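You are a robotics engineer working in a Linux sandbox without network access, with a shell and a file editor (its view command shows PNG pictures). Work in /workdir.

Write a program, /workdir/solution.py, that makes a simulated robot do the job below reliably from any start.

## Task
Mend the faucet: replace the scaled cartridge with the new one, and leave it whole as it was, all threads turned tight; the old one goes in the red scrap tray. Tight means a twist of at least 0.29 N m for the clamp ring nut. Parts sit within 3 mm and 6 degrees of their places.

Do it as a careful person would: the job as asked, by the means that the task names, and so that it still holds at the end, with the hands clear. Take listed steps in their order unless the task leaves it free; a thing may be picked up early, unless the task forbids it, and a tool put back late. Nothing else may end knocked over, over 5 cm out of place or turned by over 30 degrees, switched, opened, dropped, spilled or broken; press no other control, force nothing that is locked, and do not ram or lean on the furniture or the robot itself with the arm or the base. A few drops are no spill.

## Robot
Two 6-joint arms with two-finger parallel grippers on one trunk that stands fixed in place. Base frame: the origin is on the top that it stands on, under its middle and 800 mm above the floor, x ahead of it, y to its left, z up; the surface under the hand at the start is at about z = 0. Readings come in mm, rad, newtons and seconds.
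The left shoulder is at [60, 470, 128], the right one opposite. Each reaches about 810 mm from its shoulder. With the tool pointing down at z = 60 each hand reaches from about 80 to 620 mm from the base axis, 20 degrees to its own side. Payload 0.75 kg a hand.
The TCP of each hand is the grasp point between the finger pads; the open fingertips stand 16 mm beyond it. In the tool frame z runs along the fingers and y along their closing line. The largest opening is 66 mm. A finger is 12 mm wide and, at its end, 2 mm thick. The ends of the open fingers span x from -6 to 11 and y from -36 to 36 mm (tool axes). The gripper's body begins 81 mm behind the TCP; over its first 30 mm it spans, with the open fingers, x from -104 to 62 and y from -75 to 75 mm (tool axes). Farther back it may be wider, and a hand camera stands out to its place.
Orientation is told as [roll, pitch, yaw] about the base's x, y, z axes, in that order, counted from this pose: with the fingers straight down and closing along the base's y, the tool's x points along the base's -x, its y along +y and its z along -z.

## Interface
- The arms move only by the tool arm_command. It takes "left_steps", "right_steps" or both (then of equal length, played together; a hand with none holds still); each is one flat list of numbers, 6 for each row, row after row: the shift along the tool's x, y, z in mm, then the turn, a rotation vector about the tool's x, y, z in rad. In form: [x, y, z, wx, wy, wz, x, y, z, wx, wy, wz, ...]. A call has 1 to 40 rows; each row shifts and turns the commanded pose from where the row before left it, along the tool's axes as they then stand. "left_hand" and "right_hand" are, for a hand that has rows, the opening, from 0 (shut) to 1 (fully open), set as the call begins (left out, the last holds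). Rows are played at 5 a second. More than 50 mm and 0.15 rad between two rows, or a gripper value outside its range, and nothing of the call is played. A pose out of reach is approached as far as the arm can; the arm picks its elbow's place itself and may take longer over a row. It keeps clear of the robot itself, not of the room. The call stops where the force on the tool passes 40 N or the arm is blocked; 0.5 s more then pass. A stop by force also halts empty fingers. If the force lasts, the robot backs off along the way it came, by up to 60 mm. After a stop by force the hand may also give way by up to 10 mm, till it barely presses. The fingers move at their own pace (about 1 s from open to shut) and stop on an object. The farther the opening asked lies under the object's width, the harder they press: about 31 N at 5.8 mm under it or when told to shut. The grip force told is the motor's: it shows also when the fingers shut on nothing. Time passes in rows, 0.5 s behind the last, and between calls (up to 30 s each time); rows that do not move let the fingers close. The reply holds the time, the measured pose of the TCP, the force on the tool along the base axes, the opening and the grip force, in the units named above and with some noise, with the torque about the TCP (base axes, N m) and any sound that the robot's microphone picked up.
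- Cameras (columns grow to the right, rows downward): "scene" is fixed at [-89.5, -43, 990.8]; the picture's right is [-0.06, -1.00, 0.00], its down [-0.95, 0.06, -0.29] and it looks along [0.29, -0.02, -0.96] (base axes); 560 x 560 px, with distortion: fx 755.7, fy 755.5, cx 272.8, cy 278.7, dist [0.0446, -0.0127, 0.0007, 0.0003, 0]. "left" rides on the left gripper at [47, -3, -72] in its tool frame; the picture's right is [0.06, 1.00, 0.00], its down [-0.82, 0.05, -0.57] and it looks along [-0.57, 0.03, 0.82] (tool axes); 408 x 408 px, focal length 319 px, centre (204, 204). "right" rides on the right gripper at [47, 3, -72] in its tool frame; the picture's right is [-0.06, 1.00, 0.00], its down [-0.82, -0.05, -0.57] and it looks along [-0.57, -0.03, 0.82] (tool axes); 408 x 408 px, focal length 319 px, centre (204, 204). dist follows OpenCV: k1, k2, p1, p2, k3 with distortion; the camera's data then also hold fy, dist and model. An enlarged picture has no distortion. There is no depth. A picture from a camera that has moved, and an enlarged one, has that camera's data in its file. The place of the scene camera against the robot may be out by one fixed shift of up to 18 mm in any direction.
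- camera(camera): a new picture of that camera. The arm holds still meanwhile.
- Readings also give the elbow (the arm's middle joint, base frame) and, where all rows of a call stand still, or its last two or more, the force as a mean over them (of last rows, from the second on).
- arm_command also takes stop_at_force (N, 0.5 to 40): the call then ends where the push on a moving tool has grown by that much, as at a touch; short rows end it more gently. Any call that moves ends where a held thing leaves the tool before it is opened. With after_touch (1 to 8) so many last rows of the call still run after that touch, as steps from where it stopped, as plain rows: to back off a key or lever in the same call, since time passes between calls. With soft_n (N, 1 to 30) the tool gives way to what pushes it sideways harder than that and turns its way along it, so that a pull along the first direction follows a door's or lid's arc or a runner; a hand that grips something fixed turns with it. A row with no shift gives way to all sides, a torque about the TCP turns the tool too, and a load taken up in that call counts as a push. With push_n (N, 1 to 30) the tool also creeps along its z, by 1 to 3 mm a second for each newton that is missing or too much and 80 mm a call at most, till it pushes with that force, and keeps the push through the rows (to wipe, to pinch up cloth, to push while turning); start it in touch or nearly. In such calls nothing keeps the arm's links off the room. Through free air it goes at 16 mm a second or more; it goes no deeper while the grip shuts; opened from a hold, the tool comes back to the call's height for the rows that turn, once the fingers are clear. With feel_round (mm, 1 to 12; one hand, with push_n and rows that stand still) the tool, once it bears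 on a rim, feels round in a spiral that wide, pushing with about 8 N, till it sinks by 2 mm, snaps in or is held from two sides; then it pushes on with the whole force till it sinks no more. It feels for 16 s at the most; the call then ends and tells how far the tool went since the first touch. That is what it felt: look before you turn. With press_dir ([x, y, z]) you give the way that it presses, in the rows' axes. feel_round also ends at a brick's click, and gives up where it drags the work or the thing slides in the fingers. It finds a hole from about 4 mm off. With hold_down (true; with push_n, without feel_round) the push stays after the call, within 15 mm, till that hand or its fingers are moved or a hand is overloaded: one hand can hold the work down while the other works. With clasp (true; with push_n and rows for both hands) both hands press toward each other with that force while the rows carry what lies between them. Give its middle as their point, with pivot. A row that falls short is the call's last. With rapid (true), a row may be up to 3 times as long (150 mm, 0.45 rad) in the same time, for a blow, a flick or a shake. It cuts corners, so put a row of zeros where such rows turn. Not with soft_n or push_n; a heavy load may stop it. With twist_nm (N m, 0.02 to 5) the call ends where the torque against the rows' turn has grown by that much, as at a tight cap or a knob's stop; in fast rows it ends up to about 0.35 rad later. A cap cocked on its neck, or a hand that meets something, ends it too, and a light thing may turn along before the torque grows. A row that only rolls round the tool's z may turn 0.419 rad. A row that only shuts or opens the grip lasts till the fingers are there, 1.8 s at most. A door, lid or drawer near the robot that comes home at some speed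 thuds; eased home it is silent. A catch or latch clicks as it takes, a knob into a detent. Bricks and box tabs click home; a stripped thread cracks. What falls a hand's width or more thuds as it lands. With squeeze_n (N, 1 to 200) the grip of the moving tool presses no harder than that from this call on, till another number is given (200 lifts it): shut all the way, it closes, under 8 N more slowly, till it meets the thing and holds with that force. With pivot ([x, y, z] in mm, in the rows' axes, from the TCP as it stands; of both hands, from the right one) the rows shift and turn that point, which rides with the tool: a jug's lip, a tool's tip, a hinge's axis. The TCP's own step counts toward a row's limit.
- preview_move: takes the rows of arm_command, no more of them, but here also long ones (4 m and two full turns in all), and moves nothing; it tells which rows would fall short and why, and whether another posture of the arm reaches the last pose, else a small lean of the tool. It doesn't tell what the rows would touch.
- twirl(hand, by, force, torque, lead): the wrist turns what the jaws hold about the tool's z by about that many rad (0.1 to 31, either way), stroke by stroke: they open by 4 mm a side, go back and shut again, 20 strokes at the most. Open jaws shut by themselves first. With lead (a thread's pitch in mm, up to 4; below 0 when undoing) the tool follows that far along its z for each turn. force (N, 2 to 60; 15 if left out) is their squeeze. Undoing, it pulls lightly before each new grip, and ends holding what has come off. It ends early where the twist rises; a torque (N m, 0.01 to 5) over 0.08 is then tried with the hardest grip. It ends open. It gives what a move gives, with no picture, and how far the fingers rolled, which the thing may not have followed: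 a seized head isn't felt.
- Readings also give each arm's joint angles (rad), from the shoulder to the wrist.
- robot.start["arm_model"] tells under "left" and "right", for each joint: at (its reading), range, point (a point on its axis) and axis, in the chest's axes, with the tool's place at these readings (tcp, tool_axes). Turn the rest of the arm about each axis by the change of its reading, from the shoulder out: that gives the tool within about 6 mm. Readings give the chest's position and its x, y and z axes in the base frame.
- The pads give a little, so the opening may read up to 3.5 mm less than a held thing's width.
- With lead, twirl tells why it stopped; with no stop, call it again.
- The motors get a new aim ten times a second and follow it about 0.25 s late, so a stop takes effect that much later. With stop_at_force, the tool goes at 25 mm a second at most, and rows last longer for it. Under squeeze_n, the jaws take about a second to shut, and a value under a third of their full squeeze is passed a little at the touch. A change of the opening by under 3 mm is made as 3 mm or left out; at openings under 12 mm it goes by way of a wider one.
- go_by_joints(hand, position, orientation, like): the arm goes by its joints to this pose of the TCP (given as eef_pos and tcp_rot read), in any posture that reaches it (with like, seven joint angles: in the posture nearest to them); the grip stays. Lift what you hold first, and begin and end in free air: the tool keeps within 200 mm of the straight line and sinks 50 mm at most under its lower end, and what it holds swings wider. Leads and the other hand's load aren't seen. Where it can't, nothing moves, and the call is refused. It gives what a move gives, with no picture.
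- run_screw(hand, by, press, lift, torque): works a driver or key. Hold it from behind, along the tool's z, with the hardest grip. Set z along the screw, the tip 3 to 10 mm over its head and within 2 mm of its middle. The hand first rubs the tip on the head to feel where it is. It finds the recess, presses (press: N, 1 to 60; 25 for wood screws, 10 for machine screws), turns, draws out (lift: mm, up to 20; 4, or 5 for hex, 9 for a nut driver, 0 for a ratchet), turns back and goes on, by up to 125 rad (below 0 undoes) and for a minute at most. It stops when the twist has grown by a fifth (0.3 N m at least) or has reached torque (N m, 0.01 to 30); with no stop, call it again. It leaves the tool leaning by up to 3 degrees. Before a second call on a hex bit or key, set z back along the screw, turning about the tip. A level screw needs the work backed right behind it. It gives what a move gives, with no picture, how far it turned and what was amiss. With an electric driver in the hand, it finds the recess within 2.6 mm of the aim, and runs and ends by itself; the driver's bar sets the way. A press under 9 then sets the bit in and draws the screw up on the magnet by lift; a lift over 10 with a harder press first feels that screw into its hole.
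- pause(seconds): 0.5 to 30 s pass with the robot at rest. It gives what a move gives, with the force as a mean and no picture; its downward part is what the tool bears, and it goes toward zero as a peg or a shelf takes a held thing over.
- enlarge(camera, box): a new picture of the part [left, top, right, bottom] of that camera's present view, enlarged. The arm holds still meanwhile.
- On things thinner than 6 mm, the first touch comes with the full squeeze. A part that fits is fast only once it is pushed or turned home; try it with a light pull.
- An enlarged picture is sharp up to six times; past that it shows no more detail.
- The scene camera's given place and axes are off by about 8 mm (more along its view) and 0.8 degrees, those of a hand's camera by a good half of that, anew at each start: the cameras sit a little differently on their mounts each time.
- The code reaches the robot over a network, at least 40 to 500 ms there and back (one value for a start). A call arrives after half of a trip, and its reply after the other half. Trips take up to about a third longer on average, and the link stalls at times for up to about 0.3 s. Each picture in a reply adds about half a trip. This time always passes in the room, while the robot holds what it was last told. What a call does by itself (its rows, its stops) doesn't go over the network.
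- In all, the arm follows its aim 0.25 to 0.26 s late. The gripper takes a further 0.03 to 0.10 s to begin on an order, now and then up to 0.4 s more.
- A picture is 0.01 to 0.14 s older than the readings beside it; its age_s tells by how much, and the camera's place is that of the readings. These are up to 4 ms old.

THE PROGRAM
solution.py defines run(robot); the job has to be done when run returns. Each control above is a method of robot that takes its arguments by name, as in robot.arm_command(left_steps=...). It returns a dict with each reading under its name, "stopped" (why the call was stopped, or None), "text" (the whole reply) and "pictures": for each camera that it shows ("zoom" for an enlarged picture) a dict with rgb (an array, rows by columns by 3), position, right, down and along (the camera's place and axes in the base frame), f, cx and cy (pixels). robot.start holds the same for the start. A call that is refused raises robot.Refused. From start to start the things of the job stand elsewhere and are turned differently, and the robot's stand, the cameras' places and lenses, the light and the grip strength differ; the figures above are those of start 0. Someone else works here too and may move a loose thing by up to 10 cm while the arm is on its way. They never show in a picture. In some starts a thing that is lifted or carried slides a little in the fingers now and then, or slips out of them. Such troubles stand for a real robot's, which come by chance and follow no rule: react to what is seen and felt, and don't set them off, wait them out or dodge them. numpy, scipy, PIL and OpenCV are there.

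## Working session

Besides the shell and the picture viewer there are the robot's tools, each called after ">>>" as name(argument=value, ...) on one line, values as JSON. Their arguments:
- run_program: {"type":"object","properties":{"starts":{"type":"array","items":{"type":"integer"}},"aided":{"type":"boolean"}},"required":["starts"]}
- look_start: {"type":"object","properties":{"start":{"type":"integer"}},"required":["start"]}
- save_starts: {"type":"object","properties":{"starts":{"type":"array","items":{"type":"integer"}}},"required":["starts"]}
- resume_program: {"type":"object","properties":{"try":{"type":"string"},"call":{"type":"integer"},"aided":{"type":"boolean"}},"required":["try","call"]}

Start 0 reads:
clock: 0.0
left_eef_pos: [333.5, 115.2, 268.6]
left_tcp_rot: [0.018, 0.014, -0.007]
left_contact_force: [0.4, 0.6, -0.3]
left_moment: [-0.02, 0.0, -0.01]
left_width: 65.9
left_finger_force: 0.0
left_joint angles: [0.913, 0.37, 0.0, 0.923, 0.002, 1.871, 0.906]
left_elbow: [159.9, 339.8, 385.9]
right_eef_pos: [287.3, -207.2, 292.8]
right_tcp_rot: [-0.013, 0.012, 0.003]
right_contact_force: [0.4, 0.0, -0.2]
right_moment: [0.02, -0.01, -0.02]
right_width: 65.9
right_finger_force: 0.0
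right_joint angles: [0.857, -0.005, 0.0, 1.361, 0.002, 1.805, 0.853]
right_elbow: [98.0, -425.9, 428.1]
chest position: [-0.1, -0.0, 128.1]
chest axes: [[1.0, 0.0, 0.0], [0.0, 1.0, 0.0], [0.0, 0.0, 1.0]]
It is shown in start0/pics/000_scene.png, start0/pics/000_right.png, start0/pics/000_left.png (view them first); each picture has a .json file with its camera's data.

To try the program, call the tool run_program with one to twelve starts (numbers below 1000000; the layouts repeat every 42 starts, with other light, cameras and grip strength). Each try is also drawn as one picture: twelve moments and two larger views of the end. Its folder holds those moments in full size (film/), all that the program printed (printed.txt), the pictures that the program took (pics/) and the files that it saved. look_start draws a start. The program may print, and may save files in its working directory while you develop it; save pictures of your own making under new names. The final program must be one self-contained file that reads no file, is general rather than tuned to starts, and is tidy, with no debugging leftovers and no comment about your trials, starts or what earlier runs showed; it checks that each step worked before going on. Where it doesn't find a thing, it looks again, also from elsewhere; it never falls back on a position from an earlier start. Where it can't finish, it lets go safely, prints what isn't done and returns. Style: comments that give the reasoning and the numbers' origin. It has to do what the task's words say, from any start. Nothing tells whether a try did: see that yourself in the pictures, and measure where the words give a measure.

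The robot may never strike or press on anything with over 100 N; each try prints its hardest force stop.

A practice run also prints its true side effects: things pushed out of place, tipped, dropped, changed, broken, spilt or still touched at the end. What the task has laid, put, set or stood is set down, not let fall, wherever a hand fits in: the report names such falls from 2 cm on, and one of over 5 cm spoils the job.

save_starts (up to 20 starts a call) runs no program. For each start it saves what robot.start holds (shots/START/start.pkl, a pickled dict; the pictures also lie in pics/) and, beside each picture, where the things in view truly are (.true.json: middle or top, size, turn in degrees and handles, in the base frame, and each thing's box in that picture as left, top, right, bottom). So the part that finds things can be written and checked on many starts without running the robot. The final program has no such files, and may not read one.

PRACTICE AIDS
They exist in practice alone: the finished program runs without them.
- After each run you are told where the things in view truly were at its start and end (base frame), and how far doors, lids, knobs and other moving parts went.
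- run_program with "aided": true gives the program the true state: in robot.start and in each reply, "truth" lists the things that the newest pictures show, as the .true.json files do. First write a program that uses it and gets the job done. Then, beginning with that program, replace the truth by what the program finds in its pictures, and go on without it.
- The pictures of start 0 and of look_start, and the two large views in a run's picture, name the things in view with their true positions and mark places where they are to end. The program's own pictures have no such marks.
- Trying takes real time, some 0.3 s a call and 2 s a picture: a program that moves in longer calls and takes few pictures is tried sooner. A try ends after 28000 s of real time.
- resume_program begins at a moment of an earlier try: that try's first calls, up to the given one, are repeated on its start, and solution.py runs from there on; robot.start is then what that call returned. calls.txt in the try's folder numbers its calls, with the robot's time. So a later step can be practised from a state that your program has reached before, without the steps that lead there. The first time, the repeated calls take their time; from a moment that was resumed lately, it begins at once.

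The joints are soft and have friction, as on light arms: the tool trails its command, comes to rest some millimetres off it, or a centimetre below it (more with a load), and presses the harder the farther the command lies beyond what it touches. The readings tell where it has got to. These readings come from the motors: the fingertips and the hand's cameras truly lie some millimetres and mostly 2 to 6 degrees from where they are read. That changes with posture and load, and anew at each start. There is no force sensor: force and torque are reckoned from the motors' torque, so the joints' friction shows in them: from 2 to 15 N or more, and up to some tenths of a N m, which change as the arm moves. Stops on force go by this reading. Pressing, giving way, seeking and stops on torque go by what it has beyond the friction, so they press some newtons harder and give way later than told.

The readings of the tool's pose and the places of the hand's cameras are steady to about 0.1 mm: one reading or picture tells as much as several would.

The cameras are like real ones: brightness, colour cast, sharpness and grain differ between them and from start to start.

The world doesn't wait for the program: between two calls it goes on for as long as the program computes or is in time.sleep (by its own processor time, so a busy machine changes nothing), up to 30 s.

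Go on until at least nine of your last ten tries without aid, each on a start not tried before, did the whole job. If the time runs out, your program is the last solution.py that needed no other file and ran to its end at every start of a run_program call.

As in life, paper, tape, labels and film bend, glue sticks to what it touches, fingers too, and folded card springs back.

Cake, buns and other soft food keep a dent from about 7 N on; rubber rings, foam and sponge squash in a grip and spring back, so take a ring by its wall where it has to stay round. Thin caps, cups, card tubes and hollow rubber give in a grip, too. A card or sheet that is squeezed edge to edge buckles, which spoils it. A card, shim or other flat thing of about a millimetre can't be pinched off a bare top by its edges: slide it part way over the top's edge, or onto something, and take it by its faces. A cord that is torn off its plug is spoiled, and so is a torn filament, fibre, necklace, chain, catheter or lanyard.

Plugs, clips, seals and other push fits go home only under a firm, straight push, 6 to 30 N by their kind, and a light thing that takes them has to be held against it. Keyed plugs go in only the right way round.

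```bash
cd /workdir; ls -laR . | head -50; cat start0/pics/*.json; nproc; python3 -V; python3 -c "import cv2, scipy, numpy; print(cv2.__version__, scipy.__version__, numpy.__version__)"
```

```text
.:
total 16
drwxr-xr-x  4 agent agent 4096 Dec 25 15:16 .
drwxr-xr-x 22 root  root  4096 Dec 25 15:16 ..
drwxr-xr-x  2 agent agent 4096 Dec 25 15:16 pics
drwxr-xr-x  3 agent agent 4096 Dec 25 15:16 start0

./pics:
total 8
drwxr-xr-x 2 agent agent 4096 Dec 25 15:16 .
drwxr-xr-x 4 agent agent 4096 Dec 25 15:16 ..

./start0:
total 12
drwxr-xr-x 3 agent agent 4096 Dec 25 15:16 .
drwxr-xr-x 4 agent agent 4096 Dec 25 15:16 ..
drwxr-xr-x 2 agent agent 4096 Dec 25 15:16 pics

./start0/pics:
total 828
drwxr-xr-x 2 agent agent   4096 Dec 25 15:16 .
drwxr-xr-x 3 agent agent   4096 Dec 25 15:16 ..
-rw-r--r-- 1 agent agent    195 Jan  1  1970 000_left.json
-rw-r--r-- 1 agent agent 248741 Jan  1  1970 000_left.png
-rw-r--r-- 1 agent agent    198 Jan  1  1970 000_right.json
-rw-r--r-- 1 agent agent 193508 Jan  1  1970 000_right.png
-rw-r--r-- 1 agent agent    273 Jan  1  1970 000_scene.json
-rw-r--r-- 1 agent agent 380869 Jan  1  1970 000_scene.png
{"position": [287.7, 112.8, 340.6], "right": [-0.0521, 0.9984, 0.0184], "down": [0.8247, 0.0326, 0.5646], "along": [0.5632, 0.0445, -0.8252], "f": 319.0, "cx": 204.0, "cy": 204.0, "age_s": 0.118}{"position": [239.5, -203.7, 364.6], "right": [0.0574, 0.9983, -0.0124], "down": [0.8236, -0.0404, 0.5657], "along": [0.5642, -0.0427, -0.8246], "f": 319.0, "cx": 204.0, "cy": 204.0, "age_s": 0.122}{"position": [-89.5, -43.0, 990.8], "right": [-0.0579, -0.9983, 0.0], "down": [-0.9541, 0.0553, -0.2942], "along": [0.2937, -0.017, -0.9557], "f": 755.7, "cx": 272.8, "cy": 278.7, "fy": 755.5, "dist": [0.0446, -0.0127, 0.0007, 0.0003, 0], "model": "radial", "age_s":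 0.119}2
Python 3.13.15
4.12.0 1.16.1 2.3.5
```

View /workdir/start0/pics/000_scene.png

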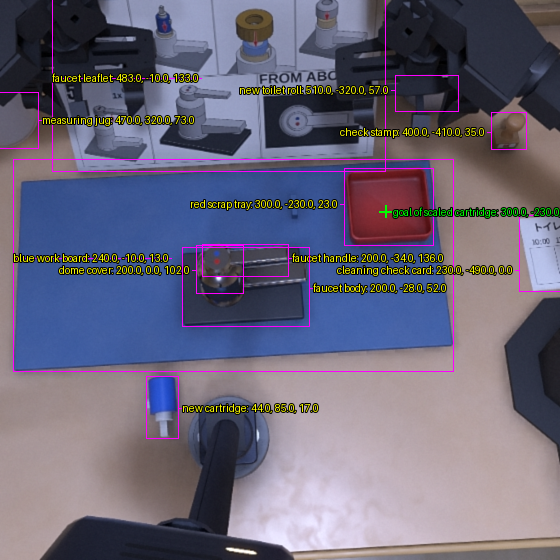

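View /workdir/start0/pics/000_right.png

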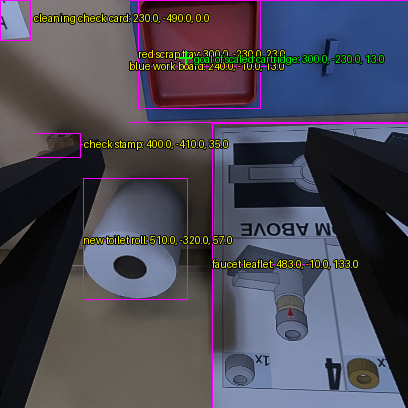

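View /workdir/start0/pics/000_left.png

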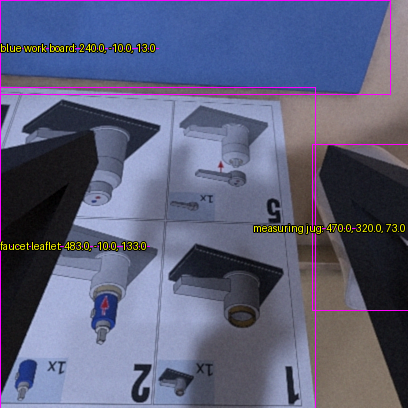

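>>> save_starts(starts=[0,1,2,3,4,5,6,7,8,9,10,11,12,13,14,15,16,17,18,19])

```text
shots/0: start.pkl, pics/000_scene.true.json, pics/000_right.true.json, pics/000_left.true.json
shots/1: start.pkl, pics/000_scene.true.json, pics/000_right.true.json, pics/000_left.true.json
shots/2: start.pkl, pics/000_scene.true.json, pics/000_right.true.json, pics/000_left.true.json
shots/3: start.pkl, pics/000_scene.true.json, pics/000_right.true.json, pics/000_left.true.json
shots/4: start.pkl, pics/000_scene.true.json, pics/000_right.true.json, pics/000_left.true.json
shots/5: start.pkl, pics/000_scene.true.json, pics/000_right.true.json, pics/000_left.true.json
shots/6: start.pkl, pics/000_scene.true.json, pics/000_right.true.json, pics/000_left.true.json
shots/7: start.pkl, pics/000_scene.true.json, pics/000_right.true.json, pics/000_left.true.json
shots/8: start.pkl, pics/000_scene.true.json, pics/000_right.true.json, pics/000_left.true.json
shots/9: start.pkl, pics/000_scene.true.json, pics/000_right.true.json, pics/000_left.true.json
shots/10: start.pkl, pics/000_scene.true.json, pics/000_right.true.json, pics/000_left.true.json
shots/11: start.pkl, pics/000_scene.true.json, pics/000_right.true.json, pics/000_left.true.json
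shots/12: start.pkl, pics/000_scene.true.json, pics/000_right.true.json, pics/000_left.true.json
shots/13: start.pkl, pics/000_scene.true.json, pics/000_right.true.json, pics/000_left.true.json
shots/14: start.pkl, pics/000_scene.true.json, pics/000_right.true.json, pics/000_left.true.json
shots/15: start.pkl, pics/000_scene.true.json, pics/000_right.true.json, pics/000_left.true.json
shots/16: start.pkl, pics/000_scene.true.json, pics/000_right.true.json, pics/000_left.true.json
shots/17: start.pkl, pics/000_scene.true.json, pics/000_right.true.json, pics/000_left.true.json
shots/18: start.pkl, pics/000_scene.true.json, pics/000_right.true.json, pics/000_left.true.json
shots/19: start.pkl, pics/000_scene.true.json, pics/000_right.true.json, pics/000_left.true.json
```

>>> look_start(start=1)

```text
clock: 0.0
left_eef_pos: [298.5, 191.1, 308.1]
left_tcp_rot: [0.016, 0.012, -0.003]
left_contact_force: [-0.1, 0.4, 0.4]
left_moment: [-0.03, -0.01, -0.01]
left_width: 65.9
left_finger_force: 0.0
left_joint angles: [0.864, 0.08, 0.0, 1.201, 0.0, 1.881, 0.86]
left_elbow: [114.0, 406.0, 422.1]
right_eef_pos: [281.1, -59.7, 268.3]
right_tcp_rot: [-0.019, 0.012, 0.009]
right_contact_force: [-0.6, -0.9, -1.1]
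right_moment: [0.04, -0.03, -0.02]
right_width: 65.9
right_finger_force: 0.1
right_joint angles: [1.077, 0.464, 0.0, 0.773, 0.002, 1.929, 1.068]
right_elbow: [149.1, -305.2, 370.0]
chest position: [-0.1, -0.0, 127.9]
chest axes: [[1.0, 0.0, 0.0], [0.0, 1.0, 0.0], [0.0, 0.0, 1.0]]
pictures: runs/002_start1/pics/000_scene.png, runs/002_start1/pics/000_right.png, runs/002_start1/pics/000_left.png
```

>>> save_starts(starts=[20,21,22,23,24,25,26,27,28,29,30,31,32,33,34,35,36,37,38,39])

```text
shots/20: start.pkl, pics/000_scene.true.json, pics/000_right.true.json, pics/000_left.true.json
shots/21: start.pkl, pics/000_scene.true.json, pics/000_right.true.json, pics/000_left.true.json
shots/22: start.pkl, pics/000_scene.true.json, pics/000_right.true.json, pics/000_left.true.json
shots/23: start.pkl, pics/000_scene.true.json, pics/000_right.true.json, pics/000_left.true.json
shots/24: start.pkl, pics/000_scene.true.json, pics/000_right.true.json, pics/000_left.true.json
shots/25: start.pkl, pics/000_scene.true.json, pics/000_right.true.json, pics/000_left.true.json
shots/26: start.pkl, pics/000_scene.true.json, pics/000_right.true.json, pics/000_left.true.json
shots/27: start.pkl, pics/000_scene.true.json, pics/000_right.true.json, pics/000_left.true.json
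shots/28: start.pkl, pics/000_scene.true.json, pics/000_right.true.json, pics/000_left.true.json
shots/29: start.pkl, pics/000_scene.true.json, pics/000_right.true.json, pics/000_left.true.json
shots/30: start.pkl, pics/000_scene.true.json, pics/000_right.true.json, pics/000_left.true.json
shots/31: start.pkl, pics/000_scene.true.json, pics/000_right.true.json, pics/000_left.true.json
shots/32: start.pkl, pics/000_scene.true.json, pics/000_right.true.json, pics/000_left.true.json
shots/33: start.pkl, pics/000_scene.true.json, pics/000_right.true.json, pics/000_left.true.json
shots/34: start.pkl, pics/000_scene.true.json, pics/000_right.true.json, pics/000_left.true.json
shots/35: start.pkl, pics/000_scene.true.json, pics/000_right.true.json, pics/000_left.true.json
shots/36: start.pkl, pics/000_scene.true.json, pics/000_right.true.json, pics/000_left.true.json
shots/37: start.pkl, pics/000_scene.true.json, pics/000_right.true.json, pics/000_left.true.json
shots/38: start.pkl, pics/000_scene.true.json, pics/000_right.true.json, pics/000_left.true.json
shots/39: start.pkl, pics/000_scene.true.json, pics/000_right.true.json, pics/000_left.true.json
```

>>> save_starts(starts=[40,41,42,43,84])

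```text
shots/40: start.pkl, pics/000_scene.true.json, pics/000_right.true.json, pics/000_left.true.json
shots/41: start.pkl, pics/000_scene.true.json, pics/000_right.true.json, pics/000_left.true.json
shots/42: start.pkl, pics/000_scene.true.json, pics/000_right.true.json, pics/000_left.true.json
shots/43: start.pkl, pics/000_scene.true.json, pics/000_right.true.json, pics/000_left.true.json
shots/84: start.pkl, pics/000_scene.true.json, pics/000_right.true.json, pics/000_left.true.json
```

```bash
cd /workdir; ls shots/0 shots/0/pics; cat shots/0/pics/000_scene.true.json; echo; python3 -c "
import pickle
d=pickle.load(open('shots/0/start.pkl','rb'))
for k,v in d.items():
    if k=='pictures':
        for c,p in v.items(): print(c,{a:(b if a!='rgb' else b.shape) for a,b in p.items()})
    else: print(k,repr(v))
"
```

```text
shots/0:
pics
start.pkl

shots/0/pics:
000_left.json
000_left.png
000_left.true.json
000_right.json
000_right.png
000_right.true.json
000_scene.json
000_scene.png
000_scene.true.json
{"time_s": 0.0, "things": [{"name": "new cartridge", "centre": [44.0, 85.0, 17.0], "size": [38.0, 35.0, 74.0], "yaw": 93.0, "tilt": 90, "foot_top_z": [-4.0, 38.0], "box": [146, 376, 178, 438]}, {"name": "dome cover", "centre": [200.0, 0.0, 102.0], "size": [55.0, 55.0, 36.0], "yaw": -90.0, "tilt": 0, "foot_top_z": [84.0, 120.0], "box": [196, 245, 243, 293]}, {"name": "faucet handle", "centre": [200.0, -34.0, 136.0], "size": [103.0, 36.0, 27.0], "yaw": -90.0, "tilt": 0, "foot_top_z": [122.0, 149.0], "box": [202, 244, 288, 276]}, {"name": "scrap", "top": [300.0, -230.0, 13.0], "size": [104.0, 94.0], "yaw": -90.0}, {"name": "faucet leaflet", "centre": [483.0, -10.0, 133.0], "size": [420.0, 193.0, 265.0], "yaw": -90.0, "tilt": 0, "foot_top_z": [0.0, 265.0], "box": [52, -10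, 385, 171]}, {"name": "red scrap tray", "centre": [300.0, -230.0, 23.0], "size": [110.0, 100.0, 28.0], "yaw": -90.0, "tilt": 0, "foot_top_z": [9.0, 37.0], "box": [344, 168, 433, 245]}, {"name": "faucet body", "centre": [200.0, -28.0, 52.0], "size": [167.0, 100.0, 85.0], "yaw": -90.0, "tilt": 0, "foot_top_z": [9.0, 94.0], "box": [182, 247, 309, 326]}, {"name": "blue work board", "centre": [240.0, -10.0, 13.0], "size": [580.0, 270.0, 26.0], "yaw": -90.0, "tilt": 0, "foot_top_z": [0.0, 26.0], "box": [13, 159, 453, 371]}, {"name": "measuring jug", "centre": [470.0, 320.0, 73.0], "size": [173.0, 120.0, 145.0], "yaw": 140.0, "tilt": 0, "foot_top_z": [0.0, 145.0], "handles": [[408.0, 372.0, 80.0]], "box": [-15, 92, 38, 148]}, {"name": "new toilet roll", "centre": [510.0, -320.0, 57.0], "size": [110.0, 110.0, 114.0], "yaw": 0.0, "tilt": 0, "foot_top_z": [0.0, 114.0], "box": [395, 75, 458, 111]}, {"name": "check stamp", "centre": [400.0, -410.0, 35.0], "size": [34.0, 26.0, 69.0], "yaw": -90.0, "tilt": 0, "foot_top_z": [0.0, 69.0], "box": [491, 112, 526, 149]}, {"name": "cleaning check card", "centre": [230.0, -490.0, 0.0], "size": [148.0, 105.0, 1.0], "yaw": -88.0, "tilt": 0, "foot_top_z": [0.0, 1.0], "box": [519, 215, 561, 291]}]}
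stopped None
text 'clock: 0.0\nleft_eef_pos: [333.5, 115.2, 268.6]\nleft_tcp_rot: [0.018, 0.014, -0.007]\nleft_contact_force: [0.4, 0.6, -0.3]\nleft_moment: [-0.02, 0.0, -0.01]\nleft_width: 65.9\nleft_finger_force: 0.0\nleft_joint angles: [0.913, 0.37, 0.0, 0.923, 0.002, 1.871, 0.906]\nleft_elbow: [159.9, 339.8, 385.9]\nright_eef_pos: [287.3, -207.2, 292.8]\nright_tcp_rot: [-0.013, 0.012, 0.003]\nright_contact_force: [0.4, 0.0, -0.2]\nright_moment: [0.02, -0.01, -0.02]\nright_width: 65.9\nright_finger_force: 0.0\nright_joint angles: [0.857, -0.005, 0.0, 1.361, 0.002, 1.805, 0.853]\nright_elbow: [98.0, -425.9, 428.1]\nchest position: [-0.1, -0.0, 128.1]\nchest axes: [[1.0, 0.0, 0.0], [0.0, 1.0, 0.0], [0.0, 0.0, 1.0]]'
clock 0.0
left_eef_pos [333.5, 115.2, 268.6]
left_tcp_rot [0.018, 0.014, -0.007]
left_contact_force [0.4, 0.6, -0.3]
left_moment [-0.02, 0.0, -0.01]
left_width 65.9
left_finger_force 0.0
left_joint angles [0.913, 0.37, 0.0, 0.923, 0.002, 1.871, 0.906]
left_elbow [159.9, 339.8, 385.9]
right_eef_pos [287.3, -207.2, 292.8]
right_tcp_rot [-0.013, 0.012, 0.003]
right_contact_force [0.4, 0.0, -0.2]
right_moment [0.02, -0.01, -0.02]
right_width 65.9
right_finger_force 0.0
right_joint angles [0.857, -0.005, 0.0, 1.361, 0.002, 1.805, 0.853]
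right_elbow [98.0, -425.9, 428.1]
chest position [-0.1, -0.0, 128.1]
chest axes [[1.0, 0.0, 0.0], [0.0, 1.0, 0.0], [0.0, 0.0, 1.0]]
scene {'position': array([-89.5, -43. , 990.8]), 'right': array([-0.0579, -0.9983,  0.    ]), 'down': array([-0.9541,  0.0553, -0.2942]), 'along': array([ 0.2937, -0.017 , -0.9557]), 'f': 755.7, 'cx': 272.8, 'cy': 278.7, 'fy': 755.5, 'dist': array([ 0.0446, -0.0127,  0.0007,  0.0003,  0.    ]), 'model': 'radial', 'age_s': 0.119, 'rgb': (560, 560, 3)}
right {'position': array([ 239.5, -203.7,  364.6]), 'right': array([ 0.0574,  0.9983, -0.0124]), 'down': array([ 0.8236, -0.0404,  0.5657]), 'along': array([ 0.5642, -0.0427, -0.8246]), 'f': 319.0, 'cx': 204.0, 'cy': 204.0, 'age_s': 0.122, 'rgb': (408, 408, 3)}
left {'position': array([287.7, 112.8, 340.6]), 'right': array([-0.0521,  0.9984,  0.0184]), 'down': array([0.8247, 0.0326, 0.5646]), 'along': array([ 0.5632,  0.0445, -0.8252]), 'f': 319.0, 'cx': 204.0, 'cy': 204.0, 'age_s': 0.118, 'rgb': (408, 408, 3)}
arm_model {'left': {'at': [0.91316, 0.36984, 0.0, 0.92398, 0.00105, 1.87082, 0.906], 'range': [[-3.05433, 3.05433], [-1.81514, 1.22173], [0.0, 0.0], [0.03491, 3.10669], [-3.05433, 3.05433], [-1.8326, 2.19911], [-3.05433, 3.05433]], 'point': [[60.0, 470.0, -48.0], [60.0, 470.0, 0.0], [60.0, 470.0, 0.0], [160.2, 340.2, 258.2], [277.8, 187.9, 312.9], [336.6, 111.8, 340.2], [335.0, 113.7, 235.5]], 'axis': [[0.0, 0.0, -1.0], [0.7915, 0.6112, 0.0], [0.0, 0.0, 0.0], [0.7915, 0.6112, 0.0], [-0.5879, 0.7613, -0.2734], [0.7916, 0.611, -0.0009], [0.0148, -0.0176, 0.9997]], 'slides': [False, False, False, False, False, False, False], 'tcp': [333.7, 115.3, 140.5], 'tool_axes': [[-0.9999, 0.0067, 0.0141], [0.0069, 0.9998, 0.0175], [-0.014, 0.0176, -0.9997]]}, 'right': {'at': [0.85696, -0.00593, 0.0, 1.36083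, 0.00209, 1.80415, 0.85364], 'range': [[-3.05433, 3.05433], [-1.81514, 1.22173], [0.0, 0.0], [0.03491, 3.10669], [-3.05433, 3.05433], [-1.8326, 2.19911], [-3.05433, 3.05433]], 'point': [[60.0, -470.0, -48.0], [60.0, -470.0, 0.0], [60.0, -470.0, 0.0], [97.8, -426.3, 300.4], [225.8, -278.7, 343.2], [289.7, -204.9, 364.7], [288.4, -206.1, 259.9]], 'axis': [[0.0, 0.0, 1.0], [-0.7558, 0.6548, 0.0], [0.0, 0.0, 0.0], [-0.7558, 0.6548, 0.0], [0.6396, 0.7383, 0.2142], [-0.7561, 0.6545, 0.0021], [-0.013, -0.0118, -0.9998]], 'slides': [False, False, False, False, False, False, False], 'tcp': [287.2, -207.2, 164.9], 'tool_axes': [[-0.9999, -0.0029, 0.0122], [-0.0031, 0.9999, -0.0118], [-0.0122, -0.0118, -0.9999]]}}
```

View /workdir/runs/002_start1/pics/000_scene.png

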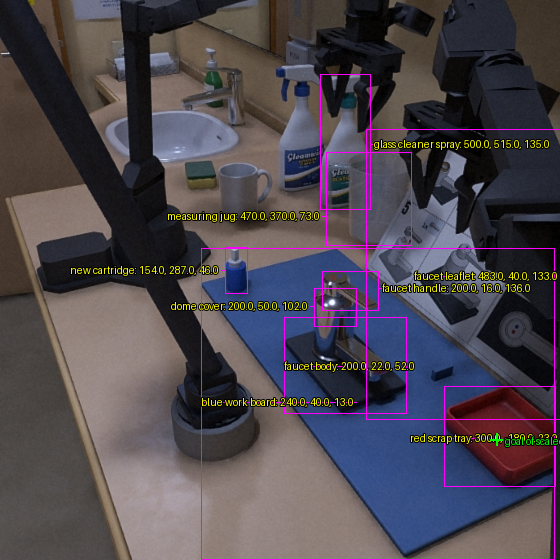

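```bash
cd /workdir; mkdir -p dev; cat > dev/summ.py <<'E'
import json,pickle,numpy as np,cv2
for s in list(range(44))+[84]:
    T={}
    for c in ['scene','left','right']:
        for t in json.load(open(f'shots/{s}/pics/000_{c}.true.json'))['things']:
            T[t['name']]=t
    d=pickle.load(open(f'shots/{s}/start.pkl','rb'))
    def f(n):
        t=T.get(n)
        if not t: return '---'
        return f"{[int(x) for x in t['centre']]} y{t['yaw']:.0f} t{t['tilt']}"
    p=d['pictures']['scene']
    print(s,'cart',f('new cartridge'),'| dome',f('dome cover'),'| hnd',f('faucet handle'),'| body',f('faucet body'),'| tray',f('red scrap tray'),'| brd',f('blue work board'),'| leaf',f('faucet leaflet'),'| cam',p['position'].round(),p['f'],p['rgb'].shape[:2], p.get('model'))
E
python3 dev/summ.py
python3 - <<'E'
import pickle,cv2,numpy as np
for k in range(4):
    ims=[]
    for s in range(k*12,k*12+12):
        try: d=pickle.load(open(f'/workdir/shots/{s}/start.pkl','rb'))
        except: ims.append(np.zeros((480,480,3),np.uint8)); continue
        im=cv2.resize(d['pictures']['scene']['rgb'][:,:,::-1],(480,480),interpolation=cv2.INTER_AREA)
        cv2.putText(im,str(s),(5,25),0,0.9,(0,255,255),2); ims.append(im)
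    cv2.imwrite(f'/workdir/dev/m{k}.png',np.vstack([np.hstack(ims[i*4:i*4+4]) for i in range(3)]))
E
```

```text
0 cart [44, 85, 17] y93 t90 | dome [200, 0, 102] y-90 t0 | hnd [200, -34, 136] y-90 t0 | body [200, -28, 52] y-90 t0 | tray [300, -230, 23] y-90 t0 | brd [240, -10, 13] y-90 t0 | leaf [483, -10, 133] y-90 t0 | cam [-90. -43. 991.] 755.7 (560, 560) radial
1 cart [154, 287, 46] y20 t0 | dome [200, 50, 102] y-90 t0 | hnd [200, 16, 136] y-90 t0 | body [200, 22, 52] y-90 t0 | tray [300, -180, 23] y-90 t0 | brd [240, 40, 13] y-90 t0 | leaf [483, 40, 133] y-90 t0 | cam [-186. -561.  583.] 636.3 (560, 560) radial
2 cart [238, 282, 46] y109 t0 | dome [200, 50, 102] y-90 t0 | hnd [200, 16, 136] y-90 t0 | body [200, 22, 52] y-90 t0 | tray [300, -180, 23] y-90 t0 | brd [240, 40, 13] y-90 t0 | leaf [483, 40, 133] y-90 t0 | cam [-179. -357.  777.] 689.1 (560, 560) radial
3 cart [278, 223, 46] y90 t0 | dome [200, 50, 102] y-90 t0 | hnd [200, 16, 136] y-90 t0 | body [200, 22, 52] y-90 t0 | tray [300, -180, 23] y-90 t0 | brd [240, 40, 13] y-90 t0 | leaf [483, 40, 133] y-90 t0 | cam [-46. -58. 936.] 665.4 (560, 560) radial
4 cart [137, 108, 46] y108 t0 | dome [200, 0, 102] y-90 t0 | hnd [200, -34, 136] y-90 t0 | body [200, -28, 52] y-90 t0 | tray [300, -230, 23] y-90 t0 | brd [240, -10, 13] y-90 t0 | leaf [483, -10, 133] y-90 t0 | cam [-108.  -42.  966.] 755.7 (560, 560) radial
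5 cart [230, 191, 46] y-106 t0 | dome [250, 0, 102] y-90 t0 | hnd [250, -34, 136] y-90 t0 | body [250, -28, 52] y-90 t0 | tray [350, -230, 23] y-90 t0 | brd [290, -10, 13] y-90 t0 | leaf [533, -10, 133] y-90 t0 | cam [-192.  359.  722.] 746.5 (560, 560) radial
6 cart [224, 230, 46] y-175 t0 | dome [250, 0, 102] y-90 t0 | hnd [250, -34, 136] y-90 t0 | body [250, -28, 52] y-90 t0 | tray [350, -230, 23] y-90 t0 | brd [290, -10, 13] y-90 t0 | leaf [533, -10, 133] y-90 t0 | cam [-154.  220. 1249.] 755.7 (560, 560) radial
7 cart [264, 160, 46] y19 t0 | dome [250, 0, 102] y-90 t0 | hnd [250, -34, 136] y-90 t0 | body [250, -28, 52] y-90 t0 | tray [350, -230, 23] y-90 t0 | brd [290, -10, 13] y-90 t0 | leaf [533, -10, 133] y-90 t0 | cam [ 18. 130. 922.] 670.2 (560, 560) radial
8 cart [179, 168, 46] y49 t0 | dome [200, 50, 102] y-90 t0 | hnd [200, 16, 136] y-90 t0 | body [200, 22, 52] y-90 t0 | tray [300, -180, 23] y-90 t0 | brd [240, 40, 13] y-90 t0 | leaf [483, 40, 133] y-90 t0 | cam [-236. -439.  735.] 677.0 (560, 560) radial
9 cart [159, 211, 46] y-167 t0 | dome [250, 50, 102] y-90 t0 | hnd [250, 16, 136] y-90 t0 | body [250, 22, 52] y-90 t0 | tray [350, -180, 23] y-90 t0 | brd [290, 40, 13] y-90 t0 | leaf [533, 40, 133] y-90 t0 | cam [ -77. -123.  952.] 755.7 (560, 560) radial
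10 cart [249, 144, 46] y105 t0 | dome [200, 50, 102] y-90 t0 | hnd [200, 16, 136] y-90 t0 | body [200, 22, 52] y-90 t0 | tray [300, -180, 23] y-90 t0 | brd [240, 40, 13] y-90 t0 | leaf [483, 40, 133] y-90 t0 | cam [-292. -558.  524.] 755.7 (560, 560) radial
11 cart [340, 166, 46] y139 t0 | dome [250, 100, 102] y-90 t0 | hnd [250, 66, 136] y-90 t0 | body [250, 72, 52] y-90 t0 | tray [350, -130, 23] y-90 t0 | brd [290, 90, 13] y-90 t0 | leaf [533, 90, 133] y-90 t0 | cam [-184. -172. 1241.] 755.7 (560, 560) radial
12 cart [225, 257, 46] y92 t0 | dome [200, 50, 102] y-90 t0 | hnd [200, 16, 136] y-90 t0 | body [200, 22, 52] y-90 t0 | tray [300, -180, 23] y-90 t0 | brd [240, 40, 13] y-90 t0 | leaf [483, 40, 133] y-90 t0 | cam [-28. 454. 806.] 717.9 (560, 560) radial
13 cart [193, 170, 46] y-127 t0 | dome [200, 50, 102] y-90 t0 | hnd [200, 16, 136] y-90 t0 | body [200, 22, 52] y-90 t0 | tray [300, -180, 23] y-90 t0 | brd [240, 40, 13] y-90 t0 | leaf [483, 40, 133] y-90 t0 | cam [-266. -499.  634.] 714.8 (560, 560) radial
14 cart [292, 131, 46] y25 t0 | dome [200, 50, 102] y-90 t0 | hnd [200, 16, 136] y-90 t0 | body [200, 22, 52] y-90 t0 | tray [300, -180, 23] y-90 t0 | brd [240, 40, 13] y-90 t0 | leaf [483, 40, 133] y-90 t0 | cam [-147.  482.  705.] 663.3 (560, 560) radial
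15 cart [164, 332, 46] y-38 t0 | dome [250, 100, 102] y-90 t0 | hnd [250, 66, 136] y-90 t0 | body [250, 72, 52] y-90 t0 | tray --- | brd [290, 90, 13] y-90 t0 | leaf [533, 90, 133] y-90 t0 | cam [   9.   56. 1085.] 618.8 (560, 560) radial
16 cart [209, 204, 46] y-93 t0 | dome [250, 0, 102] y-90 t0 | hnd [250, -34, 136] y-90 t0 | body [250, -28, 52] y-90 t0 | tray [350, -230, 23] y-90 t0 | brd [290, -10, 13] y-90 t0 | leaf [533, -10, 133] y-90 t0 | cam [-422. -844. 1329.] 755.7 (560, 560) radial
17 cart [226, 199, 46] y-9 t0 | dome [250, 100, 102] y-90 t0 | hnd [250, 66, 136] y-90 t0 | body [250, 72, 52] y-90 t0 | tray [350, -130, 23] y-90 t0 | brd [290, 90, 13] y-90 t0 | leaf [533, 90, 133] y-90 t0 | cam [-101.  -42.  928.] 755.7 (560, 560) radial
18 cart [241, 197, 46] y58 t0 | dome [200, 50, 102] y-90 t0 | hnd [200, 16, 136] y-90 t0 | body [200, 22, 52] y-90 t0 | tray [300, -180, 23] y-90 t0 | brd [240, 40, 13] y-90 t0 | leaf [483, 40, 133] y-90 t0 | cam [ -4.  53. 947.] 701.1 (560, 560) radial
19 cart [128, 292, 46] y-95 t0 | dome [200, 50, 102] y-90 t0 | hnd [200, 16, 136] y-90 t0 | body [200, 22, 52] y-90 t0 | tray [300, -180, 23] y-90 t0 | brd [240, 40, 13] y-90 t0 | leaf [483, 40, 133] y-90 t0 | cam [-174.   39.  936.] 617.9 (560, 560) radial
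20 cart [181, 283, 46] y33 t0 | dome [250, 50, 102] y-90 t0 | hnd [250, 16, 136] y-90 t0 | body [250, 22, 52] y-90 t0 | tray [350, -180, 23] y-90 t0 | brd [290, 40, 13] y-90 t0 | leaf [533, 40, 133] y-90 t0 | cam [-165.   -8. 1289.] 755.7 (560, 560) radial
21 cart [286, 33, 46] y-102 t0 | dome [200, 50, 102] y-90 t0 | hnd [200, 16, 136] y-90 t0 | body [200, 22, 52] y-90 t0 | tray [300, -180, 23] y-90 t0 | brd [240, 40, 13] y-90 t0 | leaf [485, 42, 133] y-90 t0 | cam [-130.  -55.  926.] 755.7 (560, 560) radial
22 cart [171, 255, 46] y135 t0 | dome [200, 50, 102] y-90 t0 | hnd [200, 16, 136] y-90 t0 | body [200, 22, 52] y-90 t0 | tray [300, -180, 23] y-90 t0 | brd [240, 40, 13] y-90 t0 | leaf [483, 40, 133] y-90 t0 | cam [-78. 167. 929.] 694.9 (560, 560) radial
23 cart [273, 184, 46] y77 t0 | dome [200, 0, 102] y-90 t0 | hnd [200, -34, 136] y-90 t0 | body [200, -28, 52] y-90 t0 | tray [300, -230, 23] y-90 t0 | brd [240, -10, 13] y-90 t0 | leaf [483, -10, 133] y-90 t0 | cam [-250.  428.  630.] 708.5 (560, 560) radial
24 cart [119, 191, 46] y-18 t0 | dome [200, 50, 102] y-90 t0 | hnd [200, 16, 136] y-90 t0 | body [200, 22, 52] y-90 t0 | tray [300, -180, 23] y-90 t0 | brd [240, 40, 13] y-90 t0 | leaf [483, 40, 133] y-90 t0 | cam [-311.  450.  686.] 750.2 (560, 560) radial
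25 cart [155, 200, 46] y125 t0 | dome [200, 0, 102] y-90 t0 | hnd [200, -34, 136] y-90 t0 | body [200, -28, 52] y-90 t0 | tray [300, -230, 23] y-90 t0 | brd [240, -10, 13] y-90 t0 | leaf [483, -10, 133] y-90 t0 | cam [-123.   53.  926.] 647.6 (560, 560) radial
26 cart [340, 119, 46] y168 t0 | dome [250, 100, 102] y-90 t0 | hnd [250, 66, 136] y-90 t0 | body [250, 72, 52] y-90 t0 | tray [350, -130, 23] y-90 t0 | brd [290, 90, 13] y-90 t0 | leaf [533, 90, 133] y-90 t0 | cam [-259.  655. 1012.] 755.7 (560, 560) radial
27 cart [277, 187, 46] y-34 t0 | dome [250, 50, 102] y-90 t0 | hnd [250, 16, 136] y-90 t0 | body [250, 22, 52] y-90 t0 | tray [350, -180, 23] y-90 t0 | brd [290, 40, 13] y-90 t0 | leaf [533, 40, 133] y-90 t0 | cam [-515.  840. 1230.] 755.7 (560, 560) radial
28 cart [60, 51, 18] y71 t90 | dome [200, 0, 102] y-90 t0 | hnd [200, -34, 136] y-90 t0 | body [200, -28, 52] y-90 t0 | tray [300, -230, 23] y-90 t0 | brd [240, -10, 13] y-90 t0 | leaf [483, -10, 133] y-90 t0 | cam [-370.  584. 1026.] 755.7 (560, 560) radial
29 cart [94, 78, 17] y-90 t90 | dome [250, 50, 102] y-90 t0 | hnd [250, 16, 136] y-90 t0 | body [250, 22, 52] y-90 t0 | tray [350, -180, 23] y-90 t0 | brd [290, 40, 13] y-90 t0 | leaf [533, 40, 133] y-90 t0 | cam [-130.  603. 1139.] 755.7 (560, 560) radial
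30 cart [263, 45, 46] y-13 t0 | dome [250, -50, 102] y-90 t0 | hnd [250, -84, 136] y-90 t0 | body [250, -78, 52] y-90 t0 | tray [350, -280, 23] y-90 t0 | brd [290, -60, 13] y-90 t0 | leaf [533, -60, 133] y-90 t0 | cam [-394.  754.  534.] 755.7 (560, 560) radial
31 cart [265, 220, 46] y96 t0 | dome [250, 100, 102] y-90 t0 | hnd [250, 66, 136] y-90 t0 | body [250, 72, 52] y-90 t0 | tray [350, -130, 23] y-90 t0 | brd [290, 90, 13] y-90 t0 | leaf [533, 90, 133] y-90 t0 | cam [-116.  512.  715.] 679.3 (560, 560) radial
32 cart [126, 256, 46] y-163 t0 | dome [200, 50, 102] y-90 t0 | hnd [200, 16, 136] y-90 t0 | body [200, 22, 52] y-90 t0 | tray [300, -180, 23] y-90 t0 | brd [240, 40, 13] y-90 t0 | leaf [483, 40, 133] y-90 t0 | cam [-27.  36. 969.] 661.6 (560, 560) radial
33 cart [56, 55, 16] y75 t90 | dome [200, -50, 102] y-90 t0 | hnd [200, -84, 136] y-90 t0 | body --- | tray [300, -280, 23] y-90 t0 | brd --- | leaf --- | cam [ -40. -182. 1060.] 713.7 (560, 560) radial
34 cart [253, 144, 46] y-159 t0 | dome [250, -50, 102] y-90 t0 | hnd [250, -84, 136] y-90 t0 | body [250, -78, 52] y-90 t0 | tray [350, -280, 23] y-90 t0 | brd [290, -60, 13] y-90 t0 | leaf [533, -60, 133] y-90 t0 | cam [ 53. 110. 926.] 621.6 (560, 560) radial
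35 cart [288, 38, 46] y113 t0 | dome [200, 0, 102] y-90 t0 | hnd [200, -34, 136] y-90 t0 | body [200, -28, 52] y-90 t0 | tray [300, -230, 23] y-90 t0 | brd [240, -10, 13] y-90 t0 | leaf [483, -10, 133] y-90 t0 | cam [-208.  589.  338.] 665.9 (560, 560) radial
36 cart [279, 251, 46] y-40 t0 | dome [250, 50, 102] y-90 t0 | hnd [250, 16, 136] y-90 t0 | body [250, 22, 52] y-90 t0 | tray [350, -180, 23] y-90 t0 | brd [290, 40, 13] y-90 t0 | leaf [533, 40, 133] y-90 t0 | cam [-521.  930. 1166.] 755.7 (560, 560) radial
37 cart [169, 167, 46] y-165 t0 | dome [200, 50, 102] y-90 t0 | hnd [200, 16, 136] y-90 t0 | body [200, 22, 52] y-90 t0 | tray [300, -180, 23] y-90 t0 | brd [240, 40, 13] y-90 t0 | leaf [483, 40, 133] y-90 t0 | cam [-67. 441. 802.] 724.1 (560, 560) radial
38 cart [254, 340, 46] y47 t0 | dome [250, 100, 102] y-90 t0 | hnd [250, 66, 136] y-90 t0 | body [250, 72, 52] y-90 t0 | tray [350, -130, 23] y-90 t0 | brd [290, 90, 13] y-90 t0 | leaf [533, 90, 133] y-90 t0 | cam [-263. -493.  373.] 607.1 (560, 560) radial
39 cart [136, 163, 46] y-12 t0 | dome [200, 50, 102] y-90 t0 | hnd [200, 16, 136] y-90 t0 | body [200, 22, 52] y-90 t0 | tray [300, -180, 23] y-90 t0 | brd [240, 40, 13] y-90 t0 | leaf [483, 40, 133] y-90 t0 | cam [ -84. -454.  842.] 744.3 (560, 560) radial
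40 cart [257, 72, 46] y24 t0 | dome [250, -50, 102] y-90 t0 | hnd [250, -84, 136] y-90 t0 | body [250, -78, 52] y-90 t0 | tray [350, -280, 23] y-90 t0 | brd [290, -60, 13] y-90 t0 | leaf [536, -60, 133] y-91 t0 | cam [ -54.   52. 1049.] 528.9 (560, 560) radial
41 cart [301, 211, 46] y-98 t0 | dome [250, 0, 102] y-90 t0 | hnd [250, -34, 136] y-90 t0 | body [250, -28, 52] y-90 t0 | tray [350, -230, 23] y-90 t0 | brd [290, -10, 13] y-90 t0 | leaf [533, -10, 133] y-90 t0 | cam [-170.  182. 1235.] 755.7 (560, 560) radial
42 cart [44, 85, 17] y93 t90 | dome [200, 0, 102] y-90 t0 | hnd [200, -34, 136] y-90 t0 | body [200, -28, 52] y-90 t0 | tray [300, -230, 23] y-90 t0 | brd [240, -10, 13] y-90 t0 | leaf [483, -10, 133] y-90 t0 | cam [-197. -438.  858.] 604.2 (560, 560) radial
43 cart [154, 287, 46] y20 t0 | dome [200, 50, 102] y-90 t0 | hnd [200, 16, 136] y-90 t0 | body [200, 22, 52] y-90 t0 | tray [300, -180, 23] y-90 t0 | brd [240, 40, 13] y-90 t0 | leaf [483, 40, 133] y-90 t0 | cam [ -78.  106. 1027.] 510.0 (560, 560) radial
84 cart [44, 85, 17] y93 t90 | dome [200, 0, 102] y-90 t0 | hnd [200, -34, 136] y-90 t0 | body [200, -28, 52] y-90 t0 | tray [300, -230, 23] y-90 t0 | brd [240, -10, 13] y-90 t0 | leaf [483, -10, 133] y-90 t0 | cam [-263.  614. 1061.] 755.7 (560, 560) radial
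```

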